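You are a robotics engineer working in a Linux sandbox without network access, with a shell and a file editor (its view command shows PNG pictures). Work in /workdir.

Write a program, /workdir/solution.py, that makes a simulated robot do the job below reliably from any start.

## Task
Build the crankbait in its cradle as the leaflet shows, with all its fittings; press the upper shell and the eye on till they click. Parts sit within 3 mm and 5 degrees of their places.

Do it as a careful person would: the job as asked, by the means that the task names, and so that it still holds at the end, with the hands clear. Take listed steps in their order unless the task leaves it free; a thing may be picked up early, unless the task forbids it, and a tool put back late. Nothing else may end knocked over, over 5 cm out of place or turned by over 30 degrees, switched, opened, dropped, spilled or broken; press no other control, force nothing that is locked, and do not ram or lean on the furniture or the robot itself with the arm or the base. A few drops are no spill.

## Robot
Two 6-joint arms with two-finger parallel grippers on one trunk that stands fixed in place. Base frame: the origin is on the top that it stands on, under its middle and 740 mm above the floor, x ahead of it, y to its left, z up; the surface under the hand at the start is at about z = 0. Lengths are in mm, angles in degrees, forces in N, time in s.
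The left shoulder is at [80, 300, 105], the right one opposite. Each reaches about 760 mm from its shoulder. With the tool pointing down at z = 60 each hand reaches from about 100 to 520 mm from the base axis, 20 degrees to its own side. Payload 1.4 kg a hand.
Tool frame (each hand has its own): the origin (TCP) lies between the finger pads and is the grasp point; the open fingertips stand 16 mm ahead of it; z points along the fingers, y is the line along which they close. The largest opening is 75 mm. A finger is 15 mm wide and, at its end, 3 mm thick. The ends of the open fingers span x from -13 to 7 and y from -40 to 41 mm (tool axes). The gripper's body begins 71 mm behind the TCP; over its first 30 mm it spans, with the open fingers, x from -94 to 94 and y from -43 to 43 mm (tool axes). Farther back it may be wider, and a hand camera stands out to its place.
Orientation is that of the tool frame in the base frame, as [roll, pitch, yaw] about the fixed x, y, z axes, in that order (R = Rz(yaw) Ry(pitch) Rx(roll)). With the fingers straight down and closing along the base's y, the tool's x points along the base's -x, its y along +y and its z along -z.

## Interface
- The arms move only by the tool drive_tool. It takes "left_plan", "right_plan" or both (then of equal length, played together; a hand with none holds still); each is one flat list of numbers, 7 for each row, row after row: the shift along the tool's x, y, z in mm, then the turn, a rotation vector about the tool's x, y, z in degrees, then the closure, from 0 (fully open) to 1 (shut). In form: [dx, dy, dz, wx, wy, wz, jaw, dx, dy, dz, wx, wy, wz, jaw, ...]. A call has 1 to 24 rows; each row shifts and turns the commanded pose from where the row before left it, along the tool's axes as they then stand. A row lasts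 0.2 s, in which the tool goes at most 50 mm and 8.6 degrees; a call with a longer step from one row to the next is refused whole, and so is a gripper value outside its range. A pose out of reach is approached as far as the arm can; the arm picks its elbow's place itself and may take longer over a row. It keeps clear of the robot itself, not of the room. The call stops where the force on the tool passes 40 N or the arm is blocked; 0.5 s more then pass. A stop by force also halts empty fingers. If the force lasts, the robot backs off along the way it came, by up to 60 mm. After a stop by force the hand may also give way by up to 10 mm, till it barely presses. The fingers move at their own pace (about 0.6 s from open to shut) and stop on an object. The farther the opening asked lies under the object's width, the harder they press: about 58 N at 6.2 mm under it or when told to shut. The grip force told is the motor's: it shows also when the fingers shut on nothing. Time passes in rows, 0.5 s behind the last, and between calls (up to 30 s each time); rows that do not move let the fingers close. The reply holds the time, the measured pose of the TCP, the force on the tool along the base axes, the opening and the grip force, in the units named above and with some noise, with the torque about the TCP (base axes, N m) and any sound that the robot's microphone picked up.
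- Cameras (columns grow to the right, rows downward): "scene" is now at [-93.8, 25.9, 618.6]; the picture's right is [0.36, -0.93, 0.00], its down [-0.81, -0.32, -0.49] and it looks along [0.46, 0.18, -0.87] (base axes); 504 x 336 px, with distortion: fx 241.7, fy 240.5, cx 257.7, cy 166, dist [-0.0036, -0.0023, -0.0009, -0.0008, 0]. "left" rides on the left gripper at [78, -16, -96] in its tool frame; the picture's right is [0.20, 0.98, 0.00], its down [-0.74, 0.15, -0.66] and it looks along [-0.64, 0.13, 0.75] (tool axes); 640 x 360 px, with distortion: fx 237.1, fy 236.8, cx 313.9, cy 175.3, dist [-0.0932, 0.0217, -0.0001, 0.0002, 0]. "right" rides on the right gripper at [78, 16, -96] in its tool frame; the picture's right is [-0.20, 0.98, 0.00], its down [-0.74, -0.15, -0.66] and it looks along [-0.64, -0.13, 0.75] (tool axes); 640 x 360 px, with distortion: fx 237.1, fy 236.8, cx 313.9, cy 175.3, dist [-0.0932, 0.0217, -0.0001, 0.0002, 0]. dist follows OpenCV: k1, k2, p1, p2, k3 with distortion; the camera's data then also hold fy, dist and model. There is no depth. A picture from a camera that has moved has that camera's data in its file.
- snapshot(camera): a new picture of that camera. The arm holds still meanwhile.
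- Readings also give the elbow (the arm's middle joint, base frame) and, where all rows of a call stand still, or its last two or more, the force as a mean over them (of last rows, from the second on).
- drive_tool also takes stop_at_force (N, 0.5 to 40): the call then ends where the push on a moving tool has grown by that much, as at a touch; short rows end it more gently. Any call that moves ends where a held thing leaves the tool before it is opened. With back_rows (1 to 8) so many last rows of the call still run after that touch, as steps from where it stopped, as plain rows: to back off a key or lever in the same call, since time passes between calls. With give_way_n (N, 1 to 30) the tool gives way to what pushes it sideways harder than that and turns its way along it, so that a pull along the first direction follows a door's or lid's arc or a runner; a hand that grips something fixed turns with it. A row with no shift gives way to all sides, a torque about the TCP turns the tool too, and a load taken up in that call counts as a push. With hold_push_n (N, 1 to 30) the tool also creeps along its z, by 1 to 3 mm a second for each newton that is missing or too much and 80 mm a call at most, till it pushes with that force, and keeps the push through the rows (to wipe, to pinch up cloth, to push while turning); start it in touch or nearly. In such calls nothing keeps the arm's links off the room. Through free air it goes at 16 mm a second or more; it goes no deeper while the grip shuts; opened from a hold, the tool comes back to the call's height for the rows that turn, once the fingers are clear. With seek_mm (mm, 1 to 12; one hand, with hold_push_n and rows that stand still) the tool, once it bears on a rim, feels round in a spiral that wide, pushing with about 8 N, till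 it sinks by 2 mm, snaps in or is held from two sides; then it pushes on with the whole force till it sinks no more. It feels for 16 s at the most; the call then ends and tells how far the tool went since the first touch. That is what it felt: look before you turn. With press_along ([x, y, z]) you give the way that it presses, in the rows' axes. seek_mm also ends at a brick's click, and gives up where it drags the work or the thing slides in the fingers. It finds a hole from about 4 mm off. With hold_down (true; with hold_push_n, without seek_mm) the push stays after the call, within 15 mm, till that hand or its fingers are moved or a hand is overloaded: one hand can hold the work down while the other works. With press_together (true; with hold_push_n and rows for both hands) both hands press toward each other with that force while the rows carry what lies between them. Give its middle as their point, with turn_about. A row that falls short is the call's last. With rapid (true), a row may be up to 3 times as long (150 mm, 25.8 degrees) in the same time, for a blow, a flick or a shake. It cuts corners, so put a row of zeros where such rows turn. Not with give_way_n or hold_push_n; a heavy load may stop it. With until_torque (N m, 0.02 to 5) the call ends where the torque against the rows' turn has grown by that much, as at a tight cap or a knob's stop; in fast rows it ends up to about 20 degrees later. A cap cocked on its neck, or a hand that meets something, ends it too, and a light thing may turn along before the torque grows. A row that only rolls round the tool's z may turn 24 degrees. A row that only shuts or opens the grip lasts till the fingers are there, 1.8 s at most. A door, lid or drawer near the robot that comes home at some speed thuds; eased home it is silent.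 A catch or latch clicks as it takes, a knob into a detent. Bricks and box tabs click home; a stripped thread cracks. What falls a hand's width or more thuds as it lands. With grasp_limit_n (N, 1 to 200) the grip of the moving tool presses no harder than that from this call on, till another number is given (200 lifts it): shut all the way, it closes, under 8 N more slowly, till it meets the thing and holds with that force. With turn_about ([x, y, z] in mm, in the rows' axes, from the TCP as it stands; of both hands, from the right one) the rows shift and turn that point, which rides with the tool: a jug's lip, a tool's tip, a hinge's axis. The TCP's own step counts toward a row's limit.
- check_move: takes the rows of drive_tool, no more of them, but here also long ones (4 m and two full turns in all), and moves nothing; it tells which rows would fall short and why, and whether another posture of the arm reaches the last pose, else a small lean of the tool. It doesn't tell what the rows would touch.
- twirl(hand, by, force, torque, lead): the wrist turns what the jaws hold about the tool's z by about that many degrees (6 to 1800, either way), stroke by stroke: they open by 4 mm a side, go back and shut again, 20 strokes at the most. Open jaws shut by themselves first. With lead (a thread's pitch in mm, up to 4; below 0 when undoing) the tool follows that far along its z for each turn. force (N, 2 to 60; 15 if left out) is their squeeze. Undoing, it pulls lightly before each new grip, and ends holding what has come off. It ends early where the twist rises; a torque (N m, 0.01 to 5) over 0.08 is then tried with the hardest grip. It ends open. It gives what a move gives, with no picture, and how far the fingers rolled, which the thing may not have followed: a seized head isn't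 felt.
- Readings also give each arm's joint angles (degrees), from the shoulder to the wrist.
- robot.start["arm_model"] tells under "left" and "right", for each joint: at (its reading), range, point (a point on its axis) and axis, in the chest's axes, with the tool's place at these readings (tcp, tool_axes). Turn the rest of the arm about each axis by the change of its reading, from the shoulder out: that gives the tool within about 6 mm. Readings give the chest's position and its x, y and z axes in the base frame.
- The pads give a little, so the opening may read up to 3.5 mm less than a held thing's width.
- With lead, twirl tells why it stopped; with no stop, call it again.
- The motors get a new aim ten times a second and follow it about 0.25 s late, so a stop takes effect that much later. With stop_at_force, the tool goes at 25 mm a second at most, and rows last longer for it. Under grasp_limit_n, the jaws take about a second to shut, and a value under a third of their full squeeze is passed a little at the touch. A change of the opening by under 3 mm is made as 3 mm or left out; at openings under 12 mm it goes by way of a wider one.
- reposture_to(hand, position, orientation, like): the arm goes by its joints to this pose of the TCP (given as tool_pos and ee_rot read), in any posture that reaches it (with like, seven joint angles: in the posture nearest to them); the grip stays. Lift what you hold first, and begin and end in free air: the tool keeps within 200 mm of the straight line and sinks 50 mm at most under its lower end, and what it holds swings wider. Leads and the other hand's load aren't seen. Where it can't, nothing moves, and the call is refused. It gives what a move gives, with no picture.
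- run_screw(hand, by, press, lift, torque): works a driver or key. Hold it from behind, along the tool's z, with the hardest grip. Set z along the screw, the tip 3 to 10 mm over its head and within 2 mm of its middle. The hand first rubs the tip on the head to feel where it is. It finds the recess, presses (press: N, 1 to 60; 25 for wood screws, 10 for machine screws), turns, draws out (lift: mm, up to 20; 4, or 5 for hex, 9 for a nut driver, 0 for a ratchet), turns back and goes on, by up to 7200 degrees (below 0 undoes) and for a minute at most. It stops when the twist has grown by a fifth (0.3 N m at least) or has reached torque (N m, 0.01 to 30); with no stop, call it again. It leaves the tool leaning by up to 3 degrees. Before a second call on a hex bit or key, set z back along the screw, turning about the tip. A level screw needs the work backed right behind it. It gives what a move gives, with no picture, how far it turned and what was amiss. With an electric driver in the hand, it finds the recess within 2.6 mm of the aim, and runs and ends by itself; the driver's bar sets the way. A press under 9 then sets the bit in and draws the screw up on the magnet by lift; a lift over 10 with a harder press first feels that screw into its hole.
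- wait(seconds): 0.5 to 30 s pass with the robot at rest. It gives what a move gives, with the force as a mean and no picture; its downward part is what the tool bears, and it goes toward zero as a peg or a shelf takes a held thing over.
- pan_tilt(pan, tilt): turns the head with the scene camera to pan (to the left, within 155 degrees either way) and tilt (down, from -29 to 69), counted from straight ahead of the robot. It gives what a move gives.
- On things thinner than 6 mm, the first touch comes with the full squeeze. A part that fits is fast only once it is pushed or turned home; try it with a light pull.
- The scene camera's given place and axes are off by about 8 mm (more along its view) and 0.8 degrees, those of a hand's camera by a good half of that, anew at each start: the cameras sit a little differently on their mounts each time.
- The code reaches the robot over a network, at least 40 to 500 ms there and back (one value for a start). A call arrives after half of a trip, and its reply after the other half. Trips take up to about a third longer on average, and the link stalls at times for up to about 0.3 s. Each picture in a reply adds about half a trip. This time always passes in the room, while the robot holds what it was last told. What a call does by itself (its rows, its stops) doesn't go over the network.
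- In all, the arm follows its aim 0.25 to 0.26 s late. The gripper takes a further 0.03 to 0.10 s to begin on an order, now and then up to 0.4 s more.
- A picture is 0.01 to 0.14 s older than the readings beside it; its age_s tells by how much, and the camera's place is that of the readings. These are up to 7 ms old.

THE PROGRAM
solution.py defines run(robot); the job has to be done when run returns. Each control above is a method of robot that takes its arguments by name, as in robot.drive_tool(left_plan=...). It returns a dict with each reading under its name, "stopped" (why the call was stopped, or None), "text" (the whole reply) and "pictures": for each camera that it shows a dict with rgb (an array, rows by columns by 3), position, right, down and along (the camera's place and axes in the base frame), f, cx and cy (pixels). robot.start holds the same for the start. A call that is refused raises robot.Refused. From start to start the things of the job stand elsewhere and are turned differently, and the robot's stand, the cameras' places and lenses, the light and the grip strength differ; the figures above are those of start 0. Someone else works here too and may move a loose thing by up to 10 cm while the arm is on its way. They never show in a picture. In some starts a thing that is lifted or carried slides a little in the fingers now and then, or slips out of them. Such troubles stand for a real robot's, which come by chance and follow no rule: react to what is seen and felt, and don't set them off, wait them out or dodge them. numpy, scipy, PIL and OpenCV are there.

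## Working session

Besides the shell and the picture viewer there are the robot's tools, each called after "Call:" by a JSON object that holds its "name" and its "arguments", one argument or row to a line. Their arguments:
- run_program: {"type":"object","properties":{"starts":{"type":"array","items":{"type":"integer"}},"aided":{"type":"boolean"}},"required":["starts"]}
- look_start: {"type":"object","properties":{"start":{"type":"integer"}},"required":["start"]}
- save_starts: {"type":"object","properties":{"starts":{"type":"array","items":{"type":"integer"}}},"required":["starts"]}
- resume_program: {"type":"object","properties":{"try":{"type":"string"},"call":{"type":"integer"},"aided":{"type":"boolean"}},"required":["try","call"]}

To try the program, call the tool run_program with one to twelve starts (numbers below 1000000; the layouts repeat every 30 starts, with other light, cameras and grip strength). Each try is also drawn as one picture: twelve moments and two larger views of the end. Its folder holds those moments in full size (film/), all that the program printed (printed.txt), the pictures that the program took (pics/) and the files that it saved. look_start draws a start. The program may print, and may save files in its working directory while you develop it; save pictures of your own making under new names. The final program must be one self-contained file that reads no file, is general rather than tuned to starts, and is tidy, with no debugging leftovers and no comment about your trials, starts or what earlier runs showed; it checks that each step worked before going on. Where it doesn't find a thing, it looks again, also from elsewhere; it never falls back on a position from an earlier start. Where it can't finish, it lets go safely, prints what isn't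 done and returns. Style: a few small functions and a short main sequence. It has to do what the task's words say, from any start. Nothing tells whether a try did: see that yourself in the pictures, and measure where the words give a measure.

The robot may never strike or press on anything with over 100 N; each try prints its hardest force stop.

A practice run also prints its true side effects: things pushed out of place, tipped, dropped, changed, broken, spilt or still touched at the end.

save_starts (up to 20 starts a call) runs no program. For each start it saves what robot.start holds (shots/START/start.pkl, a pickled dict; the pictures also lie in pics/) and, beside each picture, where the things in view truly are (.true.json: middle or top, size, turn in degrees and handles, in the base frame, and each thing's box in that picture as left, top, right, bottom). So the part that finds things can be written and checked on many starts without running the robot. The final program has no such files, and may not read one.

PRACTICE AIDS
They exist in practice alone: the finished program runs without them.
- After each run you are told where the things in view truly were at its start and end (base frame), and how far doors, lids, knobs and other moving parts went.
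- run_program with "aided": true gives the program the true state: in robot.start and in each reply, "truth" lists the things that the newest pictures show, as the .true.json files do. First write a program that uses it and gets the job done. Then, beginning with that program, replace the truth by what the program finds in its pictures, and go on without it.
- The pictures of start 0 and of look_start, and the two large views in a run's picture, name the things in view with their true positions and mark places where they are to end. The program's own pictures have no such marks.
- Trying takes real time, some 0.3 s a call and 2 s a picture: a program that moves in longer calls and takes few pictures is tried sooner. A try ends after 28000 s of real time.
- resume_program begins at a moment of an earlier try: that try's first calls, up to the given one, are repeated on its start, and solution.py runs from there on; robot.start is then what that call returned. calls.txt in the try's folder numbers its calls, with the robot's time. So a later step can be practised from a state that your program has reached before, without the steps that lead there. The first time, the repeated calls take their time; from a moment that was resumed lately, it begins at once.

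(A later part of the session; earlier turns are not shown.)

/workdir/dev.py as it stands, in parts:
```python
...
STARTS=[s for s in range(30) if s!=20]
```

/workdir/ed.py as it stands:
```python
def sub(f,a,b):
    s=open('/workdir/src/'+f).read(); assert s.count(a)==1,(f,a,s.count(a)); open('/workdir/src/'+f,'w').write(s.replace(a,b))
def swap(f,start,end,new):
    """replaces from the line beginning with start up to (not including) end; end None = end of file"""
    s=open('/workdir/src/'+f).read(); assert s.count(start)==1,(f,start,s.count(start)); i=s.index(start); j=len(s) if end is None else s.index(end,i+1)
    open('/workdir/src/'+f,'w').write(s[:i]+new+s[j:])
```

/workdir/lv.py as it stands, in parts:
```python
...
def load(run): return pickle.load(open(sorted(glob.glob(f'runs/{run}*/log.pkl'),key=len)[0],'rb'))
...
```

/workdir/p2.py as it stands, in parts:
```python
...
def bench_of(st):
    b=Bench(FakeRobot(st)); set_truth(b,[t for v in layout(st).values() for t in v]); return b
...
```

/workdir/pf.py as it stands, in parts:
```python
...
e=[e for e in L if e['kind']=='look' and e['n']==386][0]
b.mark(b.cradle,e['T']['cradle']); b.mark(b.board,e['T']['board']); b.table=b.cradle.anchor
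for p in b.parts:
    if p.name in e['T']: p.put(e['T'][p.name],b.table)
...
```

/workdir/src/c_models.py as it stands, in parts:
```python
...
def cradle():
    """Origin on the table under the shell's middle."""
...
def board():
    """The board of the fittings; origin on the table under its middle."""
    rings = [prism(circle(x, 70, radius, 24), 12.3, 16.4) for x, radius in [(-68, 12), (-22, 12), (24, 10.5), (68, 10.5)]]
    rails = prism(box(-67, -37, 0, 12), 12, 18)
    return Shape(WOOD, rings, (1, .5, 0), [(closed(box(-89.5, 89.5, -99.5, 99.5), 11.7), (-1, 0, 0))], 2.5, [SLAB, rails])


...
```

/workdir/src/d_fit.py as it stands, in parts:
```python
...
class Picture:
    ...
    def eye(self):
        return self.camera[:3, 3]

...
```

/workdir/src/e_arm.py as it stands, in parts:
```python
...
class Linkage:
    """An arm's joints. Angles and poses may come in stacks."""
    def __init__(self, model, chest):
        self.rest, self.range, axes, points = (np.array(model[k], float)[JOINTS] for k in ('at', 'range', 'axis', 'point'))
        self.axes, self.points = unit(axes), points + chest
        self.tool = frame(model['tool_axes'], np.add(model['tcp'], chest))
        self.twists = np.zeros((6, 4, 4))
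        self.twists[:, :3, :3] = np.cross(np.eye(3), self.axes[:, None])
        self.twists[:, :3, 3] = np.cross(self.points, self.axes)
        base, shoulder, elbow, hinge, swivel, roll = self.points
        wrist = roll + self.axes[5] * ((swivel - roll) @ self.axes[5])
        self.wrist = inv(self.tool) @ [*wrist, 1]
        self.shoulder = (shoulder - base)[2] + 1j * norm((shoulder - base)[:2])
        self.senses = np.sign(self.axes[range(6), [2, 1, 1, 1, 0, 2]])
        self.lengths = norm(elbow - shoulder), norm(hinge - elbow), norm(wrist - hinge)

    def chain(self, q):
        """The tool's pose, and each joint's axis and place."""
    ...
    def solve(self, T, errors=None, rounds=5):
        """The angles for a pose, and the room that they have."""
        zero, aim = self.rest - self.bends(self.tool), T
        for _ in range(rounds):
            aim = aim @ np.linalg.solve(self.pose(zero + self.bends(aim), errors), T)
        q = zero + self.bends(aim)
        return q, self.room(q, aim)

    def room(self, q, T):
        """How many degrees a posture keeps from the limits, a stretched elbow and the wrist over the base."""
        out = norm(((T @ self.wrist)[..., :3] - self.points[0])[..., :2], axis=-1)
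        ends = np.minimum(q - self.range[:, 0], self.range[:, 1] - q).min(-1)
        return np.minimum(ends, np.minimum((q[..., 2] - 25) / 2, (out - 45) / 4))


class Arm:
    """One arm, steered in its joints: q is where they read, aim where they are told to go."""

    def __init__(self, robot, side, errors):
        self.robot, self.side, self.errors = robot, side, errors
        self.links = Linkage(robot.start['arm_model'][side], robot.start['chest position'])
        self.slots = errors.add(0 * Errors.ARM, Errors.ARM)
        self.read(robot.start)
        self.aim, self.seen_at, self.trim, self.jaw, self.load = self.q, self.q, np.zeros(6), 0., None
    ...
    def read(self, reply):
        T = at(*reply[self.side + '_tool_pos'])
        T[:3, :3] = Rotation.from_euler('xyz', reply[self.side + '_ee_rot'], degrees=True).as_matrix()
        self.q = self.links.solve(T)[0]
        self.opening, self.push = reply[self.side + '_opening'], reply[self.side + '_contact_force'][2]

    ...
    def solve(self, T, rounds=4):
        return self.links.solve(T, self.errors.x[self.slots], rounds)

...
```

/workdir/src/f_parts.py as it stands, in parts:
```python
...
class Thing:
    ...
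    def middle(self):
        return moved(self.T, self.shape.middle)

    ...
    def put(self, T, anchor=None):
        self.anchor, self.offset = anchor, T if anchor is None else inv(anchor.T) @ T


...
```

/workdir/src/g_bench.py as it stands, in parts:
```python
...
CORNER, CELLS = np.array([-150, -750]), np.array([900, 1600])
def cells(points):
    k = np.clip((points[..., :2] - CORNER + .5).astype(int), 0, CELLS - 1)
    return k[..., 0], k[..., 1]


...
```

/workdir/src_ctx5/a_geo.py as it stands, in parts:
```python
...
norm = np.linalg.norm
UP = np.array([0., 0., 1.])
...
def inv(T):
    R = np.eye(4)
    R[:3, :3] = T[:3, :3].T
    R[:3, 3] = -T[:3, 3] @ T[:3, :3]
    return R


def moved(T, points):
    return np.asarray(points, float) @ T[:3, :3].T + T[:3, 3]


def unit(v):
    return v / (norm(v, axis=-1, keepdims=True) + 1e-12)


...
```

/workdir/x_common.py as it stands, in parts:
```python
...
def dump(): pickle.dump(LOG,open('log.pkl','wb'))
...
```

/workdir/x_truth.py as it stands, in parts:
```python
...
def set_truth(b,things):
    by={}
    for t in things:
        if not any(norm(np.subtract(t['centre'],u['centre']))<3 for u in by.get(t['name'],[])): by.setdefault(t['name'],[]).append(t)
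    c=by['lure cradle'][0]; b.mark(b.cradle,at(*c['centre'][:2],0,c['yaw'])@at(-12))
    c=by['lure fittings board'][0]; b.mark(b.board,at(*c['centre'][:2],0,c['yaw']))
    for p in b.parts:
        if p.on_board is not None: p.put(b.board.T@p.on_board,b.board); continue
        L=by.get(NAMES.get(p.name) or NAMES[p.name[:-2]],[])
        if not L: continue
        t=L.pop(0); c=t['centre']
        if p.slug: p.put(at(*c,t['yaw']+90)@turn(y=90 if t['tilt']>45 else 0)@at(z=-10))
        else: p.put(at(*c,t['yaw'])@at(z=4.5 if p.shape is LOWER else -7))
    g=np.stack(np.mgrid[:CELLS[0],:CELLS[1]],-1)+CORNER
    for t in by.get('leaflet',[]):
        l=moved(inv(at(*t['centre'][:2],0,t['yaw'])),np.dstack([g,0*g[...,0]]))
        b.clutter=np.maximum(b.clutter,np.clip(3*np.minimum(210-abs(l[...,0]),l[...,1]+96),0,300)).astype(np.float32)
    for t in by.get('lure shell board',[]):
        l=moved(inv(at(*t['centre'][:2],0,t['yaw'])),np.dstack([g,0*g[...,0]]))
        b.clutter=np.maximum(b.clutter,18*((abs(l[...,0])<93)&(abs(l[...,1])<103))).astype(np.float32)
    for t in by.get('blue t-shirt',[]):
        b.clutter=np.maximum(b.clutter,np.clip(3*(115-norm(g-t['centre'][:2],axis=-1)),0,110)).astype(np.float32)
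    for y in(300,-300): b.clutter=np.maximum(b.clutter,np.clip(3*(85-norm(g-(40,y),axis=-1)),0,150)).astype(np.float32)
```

Call:
{"name": "run_program", "arguments": {
  "starts": [10,3],
  "aided": true
}}

```text
start 10: the program ran to its end; ended at 37 s after 444 calls; force stops 0; side effects: none; picture: runs/018_start10/film.png
truly, at the start (base frame, mm): lure cradle middle [329.0, 202.0, 11.0], turned -169.0 degrees; lower lure shell middle [126.0, 475.0, 17.0], turned 72.0 degrees; ballast weight middle [199.0, -28.0, 10.0], turned 83.0 degrees; rattle capsule middle [426.0, -112.0, 10.0], turned -13.0 degrees; hook hanger middle [244.0, 26.0, 23.0], turned -90.0 degrees; ballast weight middle [191.0, 15.0, 10.0], turned -106.0 degrees; rattle capsule middle [396.0, -28.0, 22.0], turned 63.0 degrees; hook hanger middle [244.0, -24.0, 23.0], turned -90.0 degrees; diving lip middle [312.0, 11.0, 26.0], turned -90.0 degrees; tail fin middle [246.0, -91.0, 23.0], turned -90.0 degrees; upper lure shell middle [347.0, 449.0, 19.0], turned 100.0 degrees; leaflet middle [576.0, 220.0, 133.0], turned -90.0 degrees; lure shell board middle [250.0, 478.0, 9.0], turned -86.0 degrees; lure fittings board middle [306.0, -40.0, 11.0], turned -90.0 degrees
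truly, at the end (base frame, mm): lure cradle middle [329.0, 202.0, 11.0], turned -169.0 degrees; lower lure shell middle [126.0, 475.0, 17.0], turned 72.0 degrees; ballast weight middle [199.0, -28.0, 10.0], turned 83.0 degrees; rattle capsule middle [426.0, -112.0, 10.0], turned -13.0 degrees; hook hanger middle [244.0, 26.0, 23.0], turned -90.0 degrees; ballast weight middle [191.0, 15.0, 10.0], turned -106.0 degrees; rattle capsule middle [396.0, -28.0, 22.0], turned 63.0 degrees; hook hanger middle [244.0, -24.0, 23.0], turned -90.0 degrees; diving lip middle [312.0, 11.0, 26.0], turned -90.0 degrees; tail fin middle [246.0, -91.0, 23.0], turned -90.0 degrees; upper lure shell middle [347.0, 449.0, 19.0], turned 100.0 degrees; lure eye middle [316.0, -85.0, 22.0], turned -90.0 degrees; lure fittings board middle [306.0, -40.0, 11.0], turned -90.0 degrees; lure shell board middle [250.0, 478.0, 9.0], turned -86.0 degrees; leaflet middle [576.0, 220.0, 133.0], turned -90.0 degrees
every row is in reach
left hand would fall short: row 7, 8, 9, 10, 11, 12 (row 7: the arm would meet the robot's body; short by 11.0 mm and 4.0 degrees; no clear posture reaches the last pose from here; it does with the tool turned by [-18.0, 8.0, -23.0] degrees about the base axes)

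start 3: the program ran to its end; ended at 131 s after 444 calls; force stops 0; side effects: none; picture: runs/018_start3/film.png
truly, at the start (base frame, mm): lure cradle middle [354.0, -40.0, 11.0], turned -4.0 degrees; lower lure shell middle [149.0, 185.0, 22.0], turned -86.0 degrees; ballast weight middle [231.0, -311.0, 10.0], turned -148.0 degrees; rattle capsule middle [450.0, -390.0, 10.0], turned 90.0 degrees; hook hanger middle [319.0, -178.0, 23.0], turned -96.0 degrees; ballast weight middle [354.0, -202.0, 22.0], turned 48.0 degrees; rattle capsule middle [441.0, -253.0, 22.0], turned -84.0 degrees; hook hanger middle [314.0, -228.0, 23.0], turned -96.0 degrees; diving lip middle [385.0, -200.0, 26.0], turned -96.0 degrees; tail fin middle [309.0, -294.0, 23.0], turned -96.0 degrees; upper lure shell middle [345.0, 208.0, 23.0], turned 109.0 degrees; lure eye middle [379.0, -296.0, 22.0], turned -96.0 degrees; lure fittings board middle [374.0, -250.0, 11.0], turned -96.0 degrees; lure shell board middle [264.0, 216.0, 9.0], turned -113.0 degrees; blue t-shirt middle [354.0, 487.0, 30.0], its own corners (two of the hem, then the upper outer ends) [[388.0, 600.0, 3.0], [296.0, 492.0, 2.0], [311.0, 478.0, 14.0], [429.0, 526.0, 1.0]], the middle of its top edge [325.0, 424.0, 5.0], 19% lying open; leaflet middle [614.0, -121.0, 133.0], turned -91.0 degrees
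truly, at the end (base frame, mm): lure cradle middle [354.0, -40.0, 11.0], turned -4.0 degrees; lower lure shell middle [149.0, 185.0, 22.0], turned -86.0 degrees; ballast weight middle [231.0, -311.0, 10.0], turned -148.0 degrees; hook hanger middle [319.0, -178.0, 23.0], turned -96.0 degrees; ballast weight middle [354.0, -202.0, 22.0], turned 48.0 degrees; rattle capsule middle [441.0, -253.0, 22.0], turned -84.0 degrees; hook hanger middle [314.0, -228.0, 23.0], turned -96.0 degrees; diving lip middle [385.0, -200.0, 26.0], turned -96.0 degrees; tail fin middle [309.0, -294.0, 23.0], turned -96.0 degrees; upper lure shell middle [345.0, 208.0, 23.0], turned 109.0 degrees; lure fittings board middle [374.0, -250.0, 11.0], turned -96.0 degrees; lure shell board middle [264.0, 216.0, 9.0], turned -113.0 degrees; blue t-shirt middle [354.0, 487.0, 30.0], its own corners (two of the hem, then the upper outer ends) [[388.0, 600.0, 3.0], [296.0, 492.0, 2.0], [311.0, 478.0, 14.0], [429.0, 526.0, 1.0]], the middle of its top edge [325.0, 424.0, 5.0], 19% lying open; leaflet middle [614.0, -121.0, 133.0], turned -91.0 degrees
left hand would fall short: row 10, 11, 12 (row 10: the arm would meet the robot's body; short by 13.0 mm and 7.0 degrees; no clear posture reaches the last pose from here)
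left hand would fall short: row 8, 9, 10, 11, 12 (row 8: the arm would meet the robot's body; short by 11.0 mm and 5.0 degrees; no clear posture reaches the last pose from here; it does with the tool turned by [-17.0, 19.0, -16.0] degrees about the base axes)
```

```bash
cd /workdir && cat > k7.py <<'E'
from lv import *
import re, collections
st=pickle.load(open('shots/0/start.pkl','rb')); LK={s:Linkage(st['arm_model'][s],st['chest position']) for s in('left','right')}
X=[];Y=[];c=collections.Counter()
for run in('018_start10','018_start3'):
    for side,q,T,path,text in load(run):
        m=re.search(r'\(row (\d+): ([^;]*); short by ([\d.]+) mm',text); c[run,side,m and m[2]]+=1
        k=int(m[1]) if m else 13
        for i in range(1,min(k,12)+1):
            if i>=k-2 or i==12: X.append((side,path[i],run)); Y.append(float(m[3]) if i==k else 0)
print(c); Y=np.array(Y)
pickle.dump((X,Y),open('body.pkl','wb'))
rows=[]
for (side,T,run),y in zip(X,Y):
    q=LK[side].solve(T)[0]; s=1 if side=='left' else -1
    if y: rows.append(np.r_[s,q*[s,1,1,1,1,1],T[:3,3]*[1,s,1],moved(T,[78,0,-96])*[1,s,1],moved(T,[-44,0,-180])*[1,s,1],y])
R=np.array(rows); np.set_printoptions(precision=0,linewidth=200); print(R[np.argsort(R[:,3])][::max(1,len(R)//45)])
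E
python3 k7.py
```

```text
Counter({('018_start3', 'left', None): 172, ('018_start10', 'right', None): 169, ('018_start3', 'right', None): 169, ('018_start10', 'left', None): 166, ('018_start10', 'left', "the arm would meet the robot's body"): 54, ('018_start10', 'right', "the arm would meet the robot's body"): 51, ('018_start3', 'right', "the arm would meet the robot's body"): 51, ('018_start3', 'left', "the arm would meet the robot's body"): 48})
[[   1.   98.   39.   85.   65.  108.  -64.   94.  -80.   11.  134.  -68.  127.   -3. -109.  166.   39.]
 [   1.   83.   23.  103.   45.   97.   36.  100.  -58.   10.   33.   11.   88.  104.  -63.  195.   27.]
 [   1.   85.   14.  107.   73.   96.  -21.  112.   80.   64.  126.  126.  178.   85.   -9.  225.    7.]
 [  -1.  -75.   13.  115.   50.  101.   76.  127.   -3.   14.   33.   -5.   94.  136.   -3.  199.   14.]
 [   1.   90.   14.  122.   34.  111. -106.  158.  -47.   21.  193.  -47.  139.   53.   -7.  168.    5.]
 [  -1.  -89.    5.  128.   44.  104.  -91.  148.   26.   19.  200.   30.  131.   61.   34.  182.    4.]
 [  -1.  -96.  -21.  133.   78.   99.  -10.   84.  205.   90.   89.  263.  199.   40.  135.  256.    9.]
 [   1.   18.  -29.  133.   77.   90.  -18.  157.  283.   96.   95.  328.  193.  195.  256.  275.    4.]
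 [  -1.   52.  -38.  134.   70.   86.  -11.  139.  395.  101.   62.  333.  175.  135.  398.  287.   18.]
 [   1.  -46.  -41.  135.   73.   60.  -35.  184.  341.  115.   68.  346.  160.  132.  385.  288.   11.]
 [   1.   83.   -9.  135.   67.  102.  -27.  129.  185.   54.  137.  231.  168.   80.  102.  212.    7.]
 [   1.  -33.  -43.  135.   70.   87.    1.  164.  357.  107.   76.  304.  175.  149.  358.  291.    8.]
 [  -1.   28.  -18.  135.   75.   95.  -16.  128.  365.   72.   76.  353.  184.  212.  378.  237.   20.]
 [  -1.   42.  -49.  136.   71.   50.  -52.  201.  321.  131.   86.  363.  146.  119.  365.  290.    3.]
 [  -1.   40.  -45.  136.   76.   74.  -39.  149.  350.  103.   43.  356.  166.  128.  364.  287.   10.]
 [  -1.    4.  -25.  137.   71.   92.  -25.  165.  330.   72.   98.  356.  173.  216.  309.  249.   12.]
 [  -1.   33.  -33.  137.   63.   80.  -22.  190.  368.   84.   88.  356.  153.  178.  380.  268.   19.]
 [  -1.  -49.  -51.  137.   68.   89.   -0.  138.  205.  112.   66.  292.  164.  114.  237.  293.   12.]
 [  -1.  -41.  -36.  138.   76.   84.  -58.  151.  245.   84.  168.  332.  170.  150.  223.  268.    9.]
 [  -1.   51.  -34.  138.   82.   66.  -74.  136.  351.   83.   42.  405.  143.  129.  395.  263.   14.]
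 [   1.  108.  -12.  138.   55.  117.  -89.  110.   79.   67.  135.   71.  188.   -6.  114.  207.   26.]
 [   1.   14.  -39.  138.   80.   89.   89.  152.  229.   90.  131.  155.  187.  164.  274.  269.    8.]
 [   1.  -99.  -40.  138.   85.   76.   73.  129.  389.  107.  179.  380.  220.   41.  397.  270.   13.]
 [  -1.  -45.  -23.  139.   74.  103.  -22.  157.  280.   74.  123.  323.  185.  167.  191.  236.    6.]
 [  -1.   -6.  -39.  139.   80.   88.  -91.  171.  329.   85.  180.  409.  179.  167.  290.  266.    9.]
 [  -1.  -10.  -16.  139.   76.   82.   22.  122.  248.   67.   84.  239.  184.  223.  274.  220.   16.]
 [   1.  -11.  -31.  140.   53.   67.  -19.  235.  282.   78.  130.  322.  129.  209.  335.  253.   11.]
 [   1.   96.  -44.  140.   85.  115.  -78.  160.  216.  123.  190.  226.  242.   45.  216.  268.    5.]
 [  -1.  -20.  -32.  140.   46.   83.   -6.  237.  218.   72.  141.  275.  125.  210.  248.  253.    3.]
 [   1.   32.  -29.  141.   70.   72.  -67.  151.  226.   58.  179.  325.  127.  180.  230.  241.    4.]
 [  -1.  -25.  -53.  141.   57.   96.   10.  204.  245.  111.   88.  272.  145.  139.  262.  283.    4.]
 [  -1.  -63.  -25.  141.   63.   90.   11.  105.  195.   49.   56.  256.  144.  131.  161.  229.    5.]
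 [  -1.  -37.  -32.  141.   70.   88.  -47.  160.  258.   62.  152.  339.  155.  166.  220.  243.    8.]
 [   1.   28.  -37.  142.   76.   96.  -67.  170.  306.   77.  173.  374.  180.  159.  245.  252.   15.]
 [  -1.   17.  -33.  142.   71.   90.   53.  167.  296.   63.  139.  223.  159.  182.  337.  243.   15.]
 [   1.   90.   -2.  142.    3.  126.   39.  139.  -19.   17.   42.   58.   20.   54.   49.  167.   21.]
 [   1. -102.   -0.  143.   55.   67.   52.  128.  445.   16.  150.  437.  137.   13.  492.  153.    9.]
 [  -1.   56.  -37.  143.   66.   83.  -44.  115.  399.   61.   23.  380.  141.  126.  402.  246.    5.]
 [  -1.  -37.  -34.  143.   45.   56.  -30.  163.  128.   81.  146.  249.  103.  185.  216.  243.   11.]
 [  -1.   47.  -17.  144.   60.   97.  -46.  102.  421.   30.   41.  420.  138.  175.  421.  201.    6.]
 [  -1.   -6.  -26.  144.   72.   88.   13.  122.  276.   51.   64.  268.  159.  198.  286.  219.    7.]
 [  -1.  -17.  -51.  144.   52.   99.   14.  220.  269.   95.  101.  270.  127.  151.  270.  267.    7.]
 [   1.  -54.  -49.  145.   70.  101.   37.  111.  381.   67.  116.  277.  135.  113.  367.  252.   16.]
 [  -1.   -3.  -23.  146.   66.   76.   59.  156.  217.   46.  130.  178.  161.  207.  296.  206.    6.]
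 [  -1.  -34.  -33.  146.   35.   81.   -8.  224.  166.   57.  144.  251.   97.  191.  215.  232.    5.]
 [   1.   27.  -33.  147.   68.   89.   27.  117.  245.   44.   43.  245.  143.  168.  245.  222.   18.]
 [   1.   66.  -27.  148.   58.   90.  -71.  149.  202.   23.  206.  256.  119.  118.  172.  203.   12.]
 [   1.  -72.  -21.  149.   52.   72.   79.  195.  410.   29.  230.  381.  144.  105.  448.  186.    6.]
 [   1.  -42.  -33.  150.   55.   98.   43.  155.  378.   25.  149.  282.  103.  157.  385.  210.    4.]
 [  -1.   -9.  -33.  152.   57.  106. -105.  218.  363.   38.  236.  408.  152.  182.  278.  199.    3.]
 [   1.  -10.  -33.  155.   28.   93.    5.  253.  338.   15.  142.  307.   60.  204.  324.  193.    9.]]
```

```bash
cd /workdir && cat > k8.py <<'E'
from lv import *
st=pickle.load(open('shots/0/start.pkl','rb')); LK={s:Linkage(st['arm_model'][s],st['chest position']) for s in('left','right')}
X,Y=pickle.load(open('body.pkl','rb')); bad=Y>0
Q=np.array([LK[s].solve(T)[0] for s,T,_ in X]); Ts=np.array([T for _,T,_ in X]); S=np.array([1 if s=='left' else -1 for s,_,_ in X])
import matplotlib; matplotlib.use('Agg'); import matplotlib.pyplot as plt
fig,ax=plt.subplots(2,3,figsize=(15,9))
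P=lambda p:(Ts@[*p,1])[:,:3]*np.c_[S*S,S,S*S]
own=Q[:,2]>128
tcp,cam,mid,wr=P([0,0,0]),P([78,0,-96]),P([0,0,-90]),P([-44,0,-180])
rad=lambda p:norm(p[:,:2]-(60,300),axis=1)
sh=np.array([LK[s].chain(q)[2][1] for (s,_,_),q in zip(X,Q)])*np.c_[S*S,S,S*S]
col=np.where(bad,'r','b')
ax[0,0].scatter(Q[:,2],rad(tcp),c=col,s=5); ax[0,0].set_title('J3 vs tcp radius')
ax[0,1].scatter(norm(cam-sh,axis=1),norm(mid-sh,axis=1),c=col,s=5); ax[0,1].set_title('cam,mid to shoulder')
ax[0,2].scatter(Q[:,2],Q[:,3],c=col,s=5); ax[0,2].set_title('J3 J4')
k=norm(mid-sh,axis=1)>165
ax[1,0].scatter(norm(cam[k,:2],axis=1),norm(wr[k,:2],axis=1),c=col[k],s=5); ax[1,0].set_title('cam,wrist to trunk')
ax[1,1].scatter(*mid[k,:2].T,c=col[k],s=5); ax[1,1].set_title('mid')
ax[1,2].scatter(rad(mid),rad(cam),c=col,s=5); ax[1,2].set_title('mid,cam radius')
plt.tight_layout(); plt.savefig('v/a.png',dpi=80)
E
python3 k8.py
```

```text
Traceback (most recent call last):
  File "/workdir/k8.py", line 5, in <module>
    import matplotlib; matplotlib.use('Agg'); import matplotlib.pyplot as plt
    ^^^^^^^^^^^^^^^^^
ModuleNotFoundError: No module named 'matplotlib'
```

View /workdir/v/a.png

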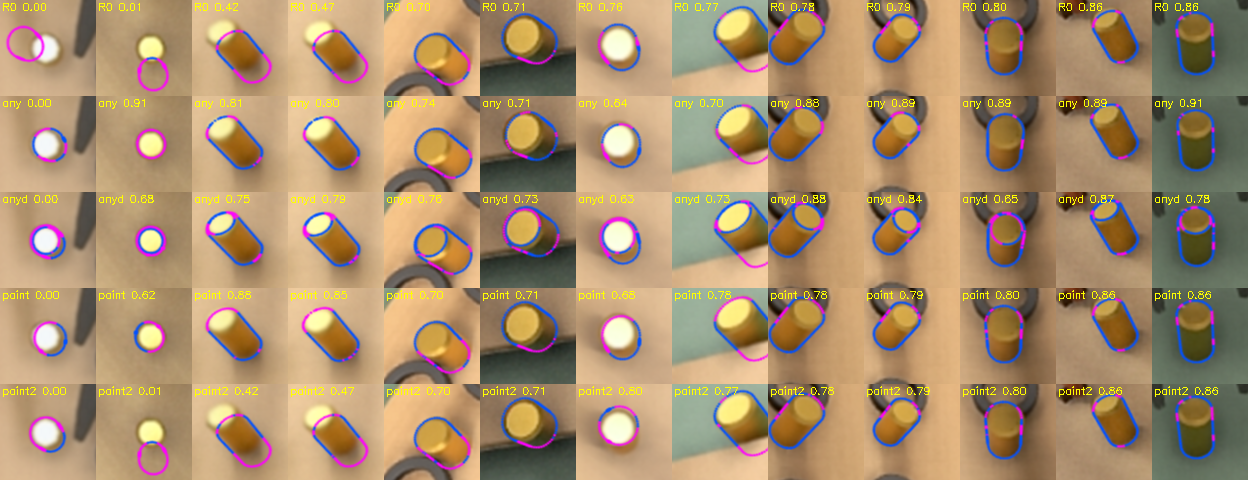

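```bash
cd /workdir && cat > k8.py <<'E'
from lv import *
st=pickle.load(open('shots/0/start.pkl','rb')); LK={s:Linkage(st['arm_model'][s],st['chest position']) for s in('left','right')}
X,Y=pickle.load(open('body.pkl','rb')); bad=Y>0
Q=np.array([LK[s].solve(T)[0] for s,T,_ in X]); Ts=np.array([T for _,T,_ in X])
J=np.array([LK[s].chain(q)[2] for (s,_,_),q in zip(X,Q)])
def seg(p,a,b): t=np.clip(((p-a)*(b-a)).sum(-1)/((b-a)**2).sum(-1),0,1); return norm(p-a-t[...,None]*(b-a),axis=-1)
F={}
for p in itertools.product((-94,-60,-44,0,44,60,78,94),(0,),(0,-45,-71,-96,-130,-170)):
    w=(Ts@[*p,1])[:,:3]
    F['upper',p]=seg(w,J[:,1],J[:,2]); F['shoulder',p]=norm(w-J[:,1],axis=1); F['base',p]=seg(w,J[:,0],J[:,0]+[0,0,41]); F['trunk',p]=norm(w[:,:2],axis=1)
    F['boxy',p]=norm(np.maximum(abs(w[:,:2])-(0,50),0),axis=1)
left=np.ones(len(Y),bool); print(bad.sum(),len(bad))
for it in range(8):
    bestk=None
    for k,f in F.items():
        o=np.argsort(np.where(left,f,1e9))[:left.sum()]; gain=np.cumsum(np.where(bad[o],1,-.6)); i=gain.argmax()
        if bestk is None or gain[i]>bestk[0]: bestk=gain[i],k,f[o[i]]
    g,k,t=bestk; hit=left&(F[k]<=t); print(k,round(t),'bad',(hit&bad).sum(),'good',(hit&~bad).sum()); left&=~hit
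print('left bad',(left&bad).sum(),'left good',(left&~bad).sum())
E
python3 k8.py
```

```text
204 1964
('base', (-44, 0, -45)) 135 bad 79 good 27
('upper', (94, 0, -130)) 54 bad 41 good 21
('trunk', (-44, 0, -96)) 87 bad 9 good 9
('upper', (0, 0, 0)) 83 bad 5 good 3
('boxy', (78, 0, -170)) 5 bad 3 good 2
('shoulder', (78, 0, -45)) 37 bad 3 good 2
('boxy', (-44, 0, -71)) 65 bad 2 good 1
('upper', (-60, 0, -71)) 110 bad 1 good 0
left bad 61 left good 1695
```

```bash
cd /workdir && cat > k9.py <<'E'
exec(open('k8.py').read().split('F={}')[0])
from scipy.optimize import minimize
S=np.array([1 if s=='left' else -1 for s,_,_ in X])
W=lambda p:(Ts@[p[0],0,p[1],1])[:,:3]
def terms(x):
    return np.array([norm(W(x[0:2])-J[:,0]-[0,0,x[2]],axis=1)-x[3],
      seg(W(x[4:6]),J[:,1],J[:,2])-x[6],
      seg(W(x[7:9]),J[:,1],J[:,2])-x[9],
      norm(W(x[10:12])[:,:2]-[x[12],0],axis=1)-x[13],
      norm(W(x[14:16])[:,:2]-[x[12],0],axis=1)-x[16],
      norm(W(x[17:19])-J[:,0]-[0,0,x[2]],axis=1)-x[19]])
def loss(x):
    d=terms(x).min(0); return (np.logaddexp(0,np.where(bad,d,-d)/3)*np.where(bad,3,1)).sum()
x=np.array([-44,-45,40,135, 90,-130,60, -44,-90,100, -44,-96,0,90, 70,-96,60, 0,0,90],float)
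for _ in range(3): x=minimize(loss,x,method='Powell',options=dict(maxfev=6000)).x; print(x.round(),round(loss(x)))
t=terms(x); d=t.min(0)
for m in(0,3,6,10,15): print(m,'missed',(bad&(d>m)).sum(),'lost',(~bad&(d<m)).sum())
print(np.bincount(t.argmin(0)[bad]))
E
time python3 k9.py
```

```text
[ -29.  -38.  -18.  149.   70. -120.   75.  -44. -101.   93.  -27.  -87.    8.   97.   32. -192.   46.    9.   12.   96.] 784
[ -29.  -38.  -18.  149.   70. -120.   75.  -44. -101.   93.  -27.  -87.    8.   97.   32. -192.   46.    9.   12.   96.] 784
[ -29.  -38.  -18.  149.   70. -120.   75.  -44. -101.   93.  -27.  -87.    8.   97.   32. -192.   46.    9.   12.   96.] 784
0 missed 46 lost 136
3 missed 28 lost 185
6 missed 18 lost 246
10 missed 8 lost 323
15 missed 2 lost 444
[109  65   0  16  10   4]
real	0m21.065s
user	0m21.130s
sys	0m0.113s
```

```bash
cd /workdir && cat > k9.py <<'E'
exec(open('k8.py').read().split('F={}')[0])
from scipy.optimize import minimize
W=lambda p:(Ts@[p[0],0,p[1],1])[:,:3]
def terms(x):
    return np.array([norm(W(x[0:2])-J[:,0]-[0,0,x[2]],axis=1)-x[3],
      norm(W(x[4:6])-J[:,0]-[0,0,x[6]],axis=1)-x[7],
      norm(W(x[8:10])[:,:2],axis=1)-x[10],
      norm(W(x[4:6])[:,:2],axis=1)-x[11]])
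def loss(x):
    d=terms(x).min(0); return (np.logaddexp(0,np.where(bad,d,-d)/4)*np.where(bad,3,1)).sum()
x=np.array([-29,-38,-18,149, 70,-120,100,80, -27,-87,100,60],float)
for _ in range(2): x=minimize(loss,x,method='Nelder-Mead',options=dict(maxfev=6000,initial_simplex=np.vstack([x,x+20*np.eye(len(x))]))).x; print(x.round(),round(loss(x)))
t=terms(x); d=t.min(0)
for m in(0,3,6,10,15): print(m,'missed',(bad&(d>m)).sum(),'lost',(~bad&(d<m)).sum())
print(np.bincount(t.argmin(0)[bad]))
E
python3 k9.py; cat p2.py
```

```text
[ -28.  -37.  -18.  149.   64. -131.   64.   90.  -29.  -92.  101.   48.] 708
[ -28.  -37.  -18.  149.   64. -131.   64.   90.  -29.  -92.  101.   48.] 708
0 missed 43 lost 127
3 missed 27 lost 176
6 missed 15 lost 224
10 missed 11 lost 296
15 missed 5 lost 411
[118  60  16  10]
from dev import *
import time
class FakeRobot:
    def __init__(s,st): s.start=pickle.load(open(f'shots/{st}/start.pkl','rb'))
exec(open('x_truth.py').read())
def bench_of(st):
    b=Bench(FakeRobot(st)); set_truth(b,[t for v in layout(st).values() for t in v]); return b
def lean_of(T): return np.degrees(np.arcsin(T[2,0]*-1))
if __name__=='__main__':
  for st in [int(a) for a in sys.argv[1:]] or STARTS:
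    b=bench_of(st); line='%2d'%st; t=time.time()
    for p in b.parts:
        if p.offset is None: line+=' %s:?'%p.name[:1]
        else:
          txt=''
          for k in range(3):
            try: arm,g,s,e,seat=route(b,p)
            except Trouble: txt+='XXX'; break
            txt+='%s%d/%d'%(arm.side[0].upper(),lean_of(s@g.T),lean_of(e@g.T))
            if seat: break
            txt+='>(%d,%d)'%tuple(e[:2,3]); p.put(at(*e[:2,3],-p.foot,yaw_of(e)))
          line+=' %s:%s'%(p.name[:2],txt)
        p.put(p.goal)
    print(line,'%.0fs'%(time.time()-t),flush=True)
```

```bash
cd /workdir && python3 - <<'E'
from ed import *
swap('e_arm.py','    def room(self, q, T):','class Arm:','''    def room(self, q, T):
        """How many degrees a posture keeps from the limits, a stretched elbow, the robot itself and known snags."""
        base = self.points[0]
        wrist, grip, camera = ((T @ point)[..., :3] for point in (self.wrist, [-28, 0, -37, 1], [64, 0, -131, 1]))
        clear = [norm((wrist - base)[..., :2], axis=-1) / 2 - 22, norm(grip[..., :2], axis=-1) - 110,
                 norm(grip - base + 18 * UP, axis=-1) - 152, norm(camera - base - 64 * UP, axis=-1) - 93,
                 norm(camera[..., :2], axis=-1) - 55, q[..., 2] - 25, *(norm(q - snag, axis=-1) - 8 for snag in self.snags)]
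        return np.minimum(np.minimum(q - self.range[:, 0], self.range[:, 1] - q).min(-1), np.min(clear, 0) / 2)


''')
sub('e_arm.py','''        self.axes, self.points = unit(axes), points + chest
''','''        self.axes, self.points, self.snags = unit(axes), points + chest, []
''')
E
(python3 p2.py 0 1 2 3 4 5 6 7 8 9 10 11 12 13 14 > o1.txt &  python3 p2.py 15 16 17 18 19 21 22 23 24 25 26 27 28 29 > o2.txt; wait); cat o1.txt o2.txt
```

```text
Traceback (most recent call last):
  File "/workdir/p2.py", line 11, in <module>
    b=bench_of(st); line='%2d'%st; t=time.time()
  File "/workdir/p2.py", line 7, in bench_of
    b=Bench(FakeRobot(st)); set_truth(b,[t for v in layout(st).values() for t in v]); return b
                            ~~~~~~~~~^^^^^^^^^^^^^^^^^^^^^^^^^^^^^^^^^^^^^^^^^^^^^^^
  File "<string>", line 18, in set_truth
TypeError: '>=' not supported between instances of 'NoneType' and 'float'
Traceback (most recent call last):
  File "/workdir/p2.py", line 11, in <module>
    b=bench_of(st); line='%2d'%st; t=time.time()
  File "/workdir/p2.py", line 7, in bench_of
    b=Bench(FakeRobot(st)); set_truth(b,[t for v in layout(st).values() for t in v]); return b
                            ~~~~~~~~~^^^^^^^^^^^^^^^^^^^^^^^^^^^^^^^^^^^^^^^^^^^^^^^
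  File "<string>", line 18, in set_truth
TypeError: '>=' not supported between instances of 'NoneType' and 'float'
```

```bash
cd /workdir && python3 - <<'E'
s=open('x_truth.py').read()
s=s.replace("    by={}\n","    by={}; b.clutter=np.zeros(CELLS,np.float32); b.boards=np.zeros(CELLS//2,bool)\n",1)
s=s.replace("    c=by['lure fittings board']","    b.table=b.cradle.anchor\n    c=by['lure fittings board']",1)
open('x_truth.py','w').write(s)
s=open('p2.py').read().replace("p.put(p.goal)","p.put(p.goal,p.host)"); open('p2.py','w').write(s)
E
(python3 p2.py 0 1 2 3 4 5 6 7 8 9 10 11 12 13 14 > o1.txt &  python3 p2.py 15 16 17 18 19 21 22 23 24 25 26 27 28 29 > o2.txt; wait); cat o1.txt o2.txt
```

```text
 0 lo:L-9/-9 we:R-19/-19 we:R40/-41>(190,0)L-14/-14 ra:R-24/-24 ra:R-24/-24 ha:L0/0 ha:L10/10 li:R-29/-29 fi:R-19/-19 up:L0/0 ey:R-29/-29 10s
 1 lo:L10/10 we:R45/-44 we:R-14/-14 ra:R-14/-14 ra:R-14/-14 ha:R0/0 ha:R10/10 li:R-9/-9 fi:R10/10 up:L-9/-9>(190,0)R-9/-9 ey:R-9/-9 22s
 2 lo:L0/0 we:L-24/-24 we:L-19/-19 ra:L-14/-14 ra:R-29/-29 ha:L0/0 ha:L10/10 li:L10/10 fi:R10/10 up:L10/10 ey:L-29/-29 3s
 3 lo:L0/0 we:R-14/-14 we:R-14/-14 ra:R-4/-4 ra:R-4/-4 ha:R0/0 ha:R10/10 li:R0/0 fi:R10/10 up:L-9/-9>(160,0)R0/0 ey:R-9/-9 13s
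 4 lo:L-9/-9>(190,0)L-9/-9 we:R-29/-29 we:R-29/-29 ra:R-44/-44 ra:L-9/-9 ha:L-19/-19 ha:L-29/-29 li:L10/10 fi:L30/30 up:L10/10>(190,0)L-9/-9 ey:R-29/-29 20s
 5 lo:L-9/-9 we:L-14/-14 we:L-14/-14 ra:L-14/-14 ra:L-44/-44 ha:R-9/-9>(190,0)L0/0 ha:R-9/-9>(190,0)L10/10 li:L10/10 fi:L29/30 up:L-9/-9 ey:R-19/-19 12s
 6 lo:R0/0 we:R-14/-14 we:R-4/-4 ra:R-9/-9 r:? ha:R0/0 ha:R10/10 li:R-9/-9 fi:R0/0 up:L-9/-9>(190,0)R-9/-9 ey:R-9/-9 10s
 7 lo:L-9/-9 we:R-19/-19 we:L-14/-14 ra:L-14/-14 r:? ha:R20/20 ha:R20/20 li:L-19/-19 fi:L20/20 up:L-9/-9 ey:R-19/-19 3s
 8 lo:L-9/-9 we:L-14/-14 we:R-14/-14>(190,0)L-9/-9 ra:L-14/-14 ra:R-35/55 ha:L0/0 ha:L10/10 li:L10/10 fi:R-9/-9>(190,0)L-9/-9 up:L-9/-9 ey:L-19/-19 20s
 9 lo:L-9/-9 we:R-14/-14 we:R-14/-14 ra:R-14/-14 ra:R-14/-14 ha:R0/0 ha:R0/0 li:R-9/-9 fi:R-9/-9 up:L-9/-9 ey:R-9/-9 3s
10 lo:L-9/-9>(130,90)L-9/-9 we:L-9/-9 we:L-14/-14 ra:L-29/-29 ra:L-4/-4 ha:L10/10 ha:L10/10 li:L0/0 fi:R-29/-29 up:L-9/-9 ey:L-9/-9 9s
11 lo:L-9/-9 we:L-9/-9 we:R-35/55 ra:L-14/-14 ra:R-29/-29 ha:R10/10 ha:R20/20 li:L10/10 fi:L20/20 up:L20/20 ey:R-19/-19 13s
12 lo:L-9/-9>(160,-30)L-9/-9 we:R-35/55 we:L-14/-14 ra:R-19/-19 r:? ha:L-19/-19 ha:R10/10 li:L10/10 fi:L20/20 up:L20/20>(160,-30)L-9/-9 ey:R-9/-9 36s
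13 lo:L-9/-9>(160,60)L-9/-9 we:R-24/-24 we:R-19/-19 ra:R-19/-19 ra:R-35/54 ha:L0/0 ha:L10/10 li:L-29/-29 fi:L10/10 up:L-9/-9 ey:L-29/-29 20s
14 lo:L-9/-9 we:L-35/55 we:R-14/-14 ra:L45/-44 r:? ha:L0/0 ha:L10/10 li:L0/0 fi:L20/20 up:L-9/-9 ey:L-9/-9 15s
15 lo:L0/0 we:R-29/-29 we:L-24/-24 ra:L-34/-34 ra:L-24/-24 ha:L0/0 ha:R-9/-9>(190,0)L-19/-19 li:L10/10 fi:R-9/-9>(190,0)L-9/-9 up:L-9/-9>(190,30)L0/0 ey:R-29/-29 18s
16 lo:L-19/-19 we:R-29/-29 we:R-19/-19 ra:R-14/-14 ra:R-9/-9 ha:L0/0 ha:R10/10 li:R0/0>(190,0)L-9/-9 fi:R0/0 up:L0/0 ey:L-29/-29 5s
17 lo:L-19/-19 we:R-14/-14 we:R-14/-14 ra:R-4/-4 r:? ha:R0/0 ha:R10/10 li:R-9/-9 fi:R10/10 up:L-9/-9 ey:R-9/-9 2s
18 l:? we:L-14/-14 we:L-29/-29 ra:L-14/-14 ra:L-14/-14 ha:L0/0 ha:L-19/-19 li:L0/0 fi:R-9/-9>(190,30)L-9/-9 up:L-9/-9 ey:R-19/-19 8s
19 lo:L-9/-9 we:R-19/-19 we:R25/25 ra:L-14/-14 ra:L-14/-14 ha:R-9/-9>(190,0)L0/0 ha:R-9/-9>(190,0)L10/10 li:R10/10 fi:L29/30 up:L-9/-9 ey:R-9/-9 12s
21 lo:L-29/-29 we:R-19/-19 we:R40/-49 ra:L-9/-9 ra:L-14/-14 ha:R20/20 ha:R20/20 li:L-19/-19 fi:L10/10 up:L-9/-9 ey:L-9/-9 7s
22 lo:L-9/-9 we:L-14/-14 we:L-14/-14 ra:L-19/-19 ra:L-9/-9 ha:L-9/-9 ha:L-19/-19 li:L0/0 fi:L20/20 up:L-9/-9>(130,90)L-9/-9 ey:L-9/-9 9s
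23 lo:L-9/-9 we:R-14/-14 we:L-24/-24 ra:L-14/-14 ra:R-9/-9 ha:R0/0 ha:R10/10 li:R0/0 fi:L20/20 up:L-9/-9 ey:R-9/-9 2s
24 lo:R30/30>(160,90)L-9/-9 we:L-4/-4 we:L-14/-14 ra:L-14/-14 ra:L-14/-14 ha:L0/0 ha:L10/10 li:L0/0 fi:L10/10 up:L-9/-9 ey:R-9/-9 8s
25 lo:L0/0 we:R-19/-19 we:R-19/-19 ra:L-14/-14 ra:R-9/-9 ha:L0/0 ha:L10/9 li:L10/9 fi:R-19/-19 up:L10/9 ey:L-29/-29 3s
26 lo:L-9/-9>(190,90)L-9/-9 we:L-14/-14 we:L-14/-14 ra:L-14/-14 ra:L-14/-14 ha:L0/0 ha:L10/10 li:L0/0 fi:L10/10 up:L-9/-9 ey:L-9/-9 9s
27 lo:L-9/-9 we:L-14/-14 we:R-14/-14 ra:R-9/-9 ra:R-14/-14 ha:L0/0 ha:R10/10 li:R10/10 fi:R-19/-19 up:L10/10 ey:L-19/-19 3s
28 lo:L-9/-9 we:XXX we:R-14/-14 ra:R-14/-14 ra:R-14/-14 ha:L-19/-19 ha:L10/10 li:L10/10 fi:R-19/-19 up:L10/10 ey:R-19/-19 8s
29 lo:L-9/-9>(190,30)L-9/-9 we:L-19/-19 we:R-24/-24 ra:L-29/-29 ra:L-14/-14 ha:L-19/-19 ha:L-29/-29 li:L10/10 fi:R-9/-9>(190,0)L-9/-9 up:L20/20 ey:R-29/-29 18s
```

```bash
cd /workdir && python3 - <<'E'
from p2 import *
for st in STARTS:
    b=bench_of(st)
    for p in b.parts:
        if p.slug and p.known and (abs(p.T[2,2])<.5):
            loc=moved(inv(b.board.T),p.middle); lc=moved(inv(b.cradle.T),p.middle)
            print(st,p.name,p.middle.round(),'axis',np.degrees(np.arctan2(p.T[1,2],p.T[0,2])).round(),'on board frame',loc.round(),'cradle frame',lc.round(), 'clutter',b.clutter[cells(p.middle)])
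E
```

```text
0 weight 2 [474.  10.   7.] axis -114.0 on board frame [-111.  108.    7.] cradle frame [225.  35.   7.] clutter 0.0
1 weight 1 [ 360. -420.   10.] axis -178.0 on board frame [130.   4.  10.] cradle frame [ 129. -304.   10.] clutter 0.0
8 rattle 2 [230. -77.   5.] axis -42.0 on board frame [  -2. -116.    5.] cradle frame [113. 331.   5.] clutter 0.0
11 weight 2 [228. -67.   7.] axis 169.0 on board frame [ -27. -117.    7.] cradle frame [ -96. -216.    7.] clutter 0.0
12 weight 1 [ 407. -159.    7.] axis -86.0 on board frame [108.   9.   7.] cradle frame [ 116. -301.    7.] clutter 0.0
13 rattle 2 [214. -15.   5.] axis 168.0 on board frame [ -48. -121.    5.] cradle frame [ 108. -174.    5.] clutter 0.0
14 weight 1 [182. -24.   7.] axis -14.0 on board frame [ -53. -124.    7.] cradle frame [ -38. -209.    7.] clutter 0.0
14 rattle 1 [191.  34.   5.] axis -56.0 on board frame [-112. -120.    5.] cradle frame [ -53. -152.    5.] clutter 0.0
21 weight 2 [361.  18.   7.] axis 70.0 on board frame [-117.   40.    7.] cradle frame [  61. -150.    7.] clutter 0.0
28 weight 1 [ 427. -181.    7.] axis -6.0 on board frame [ 81. 112.   7.] cradle frame [-223.  211.    7.] clutter 0.0
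```

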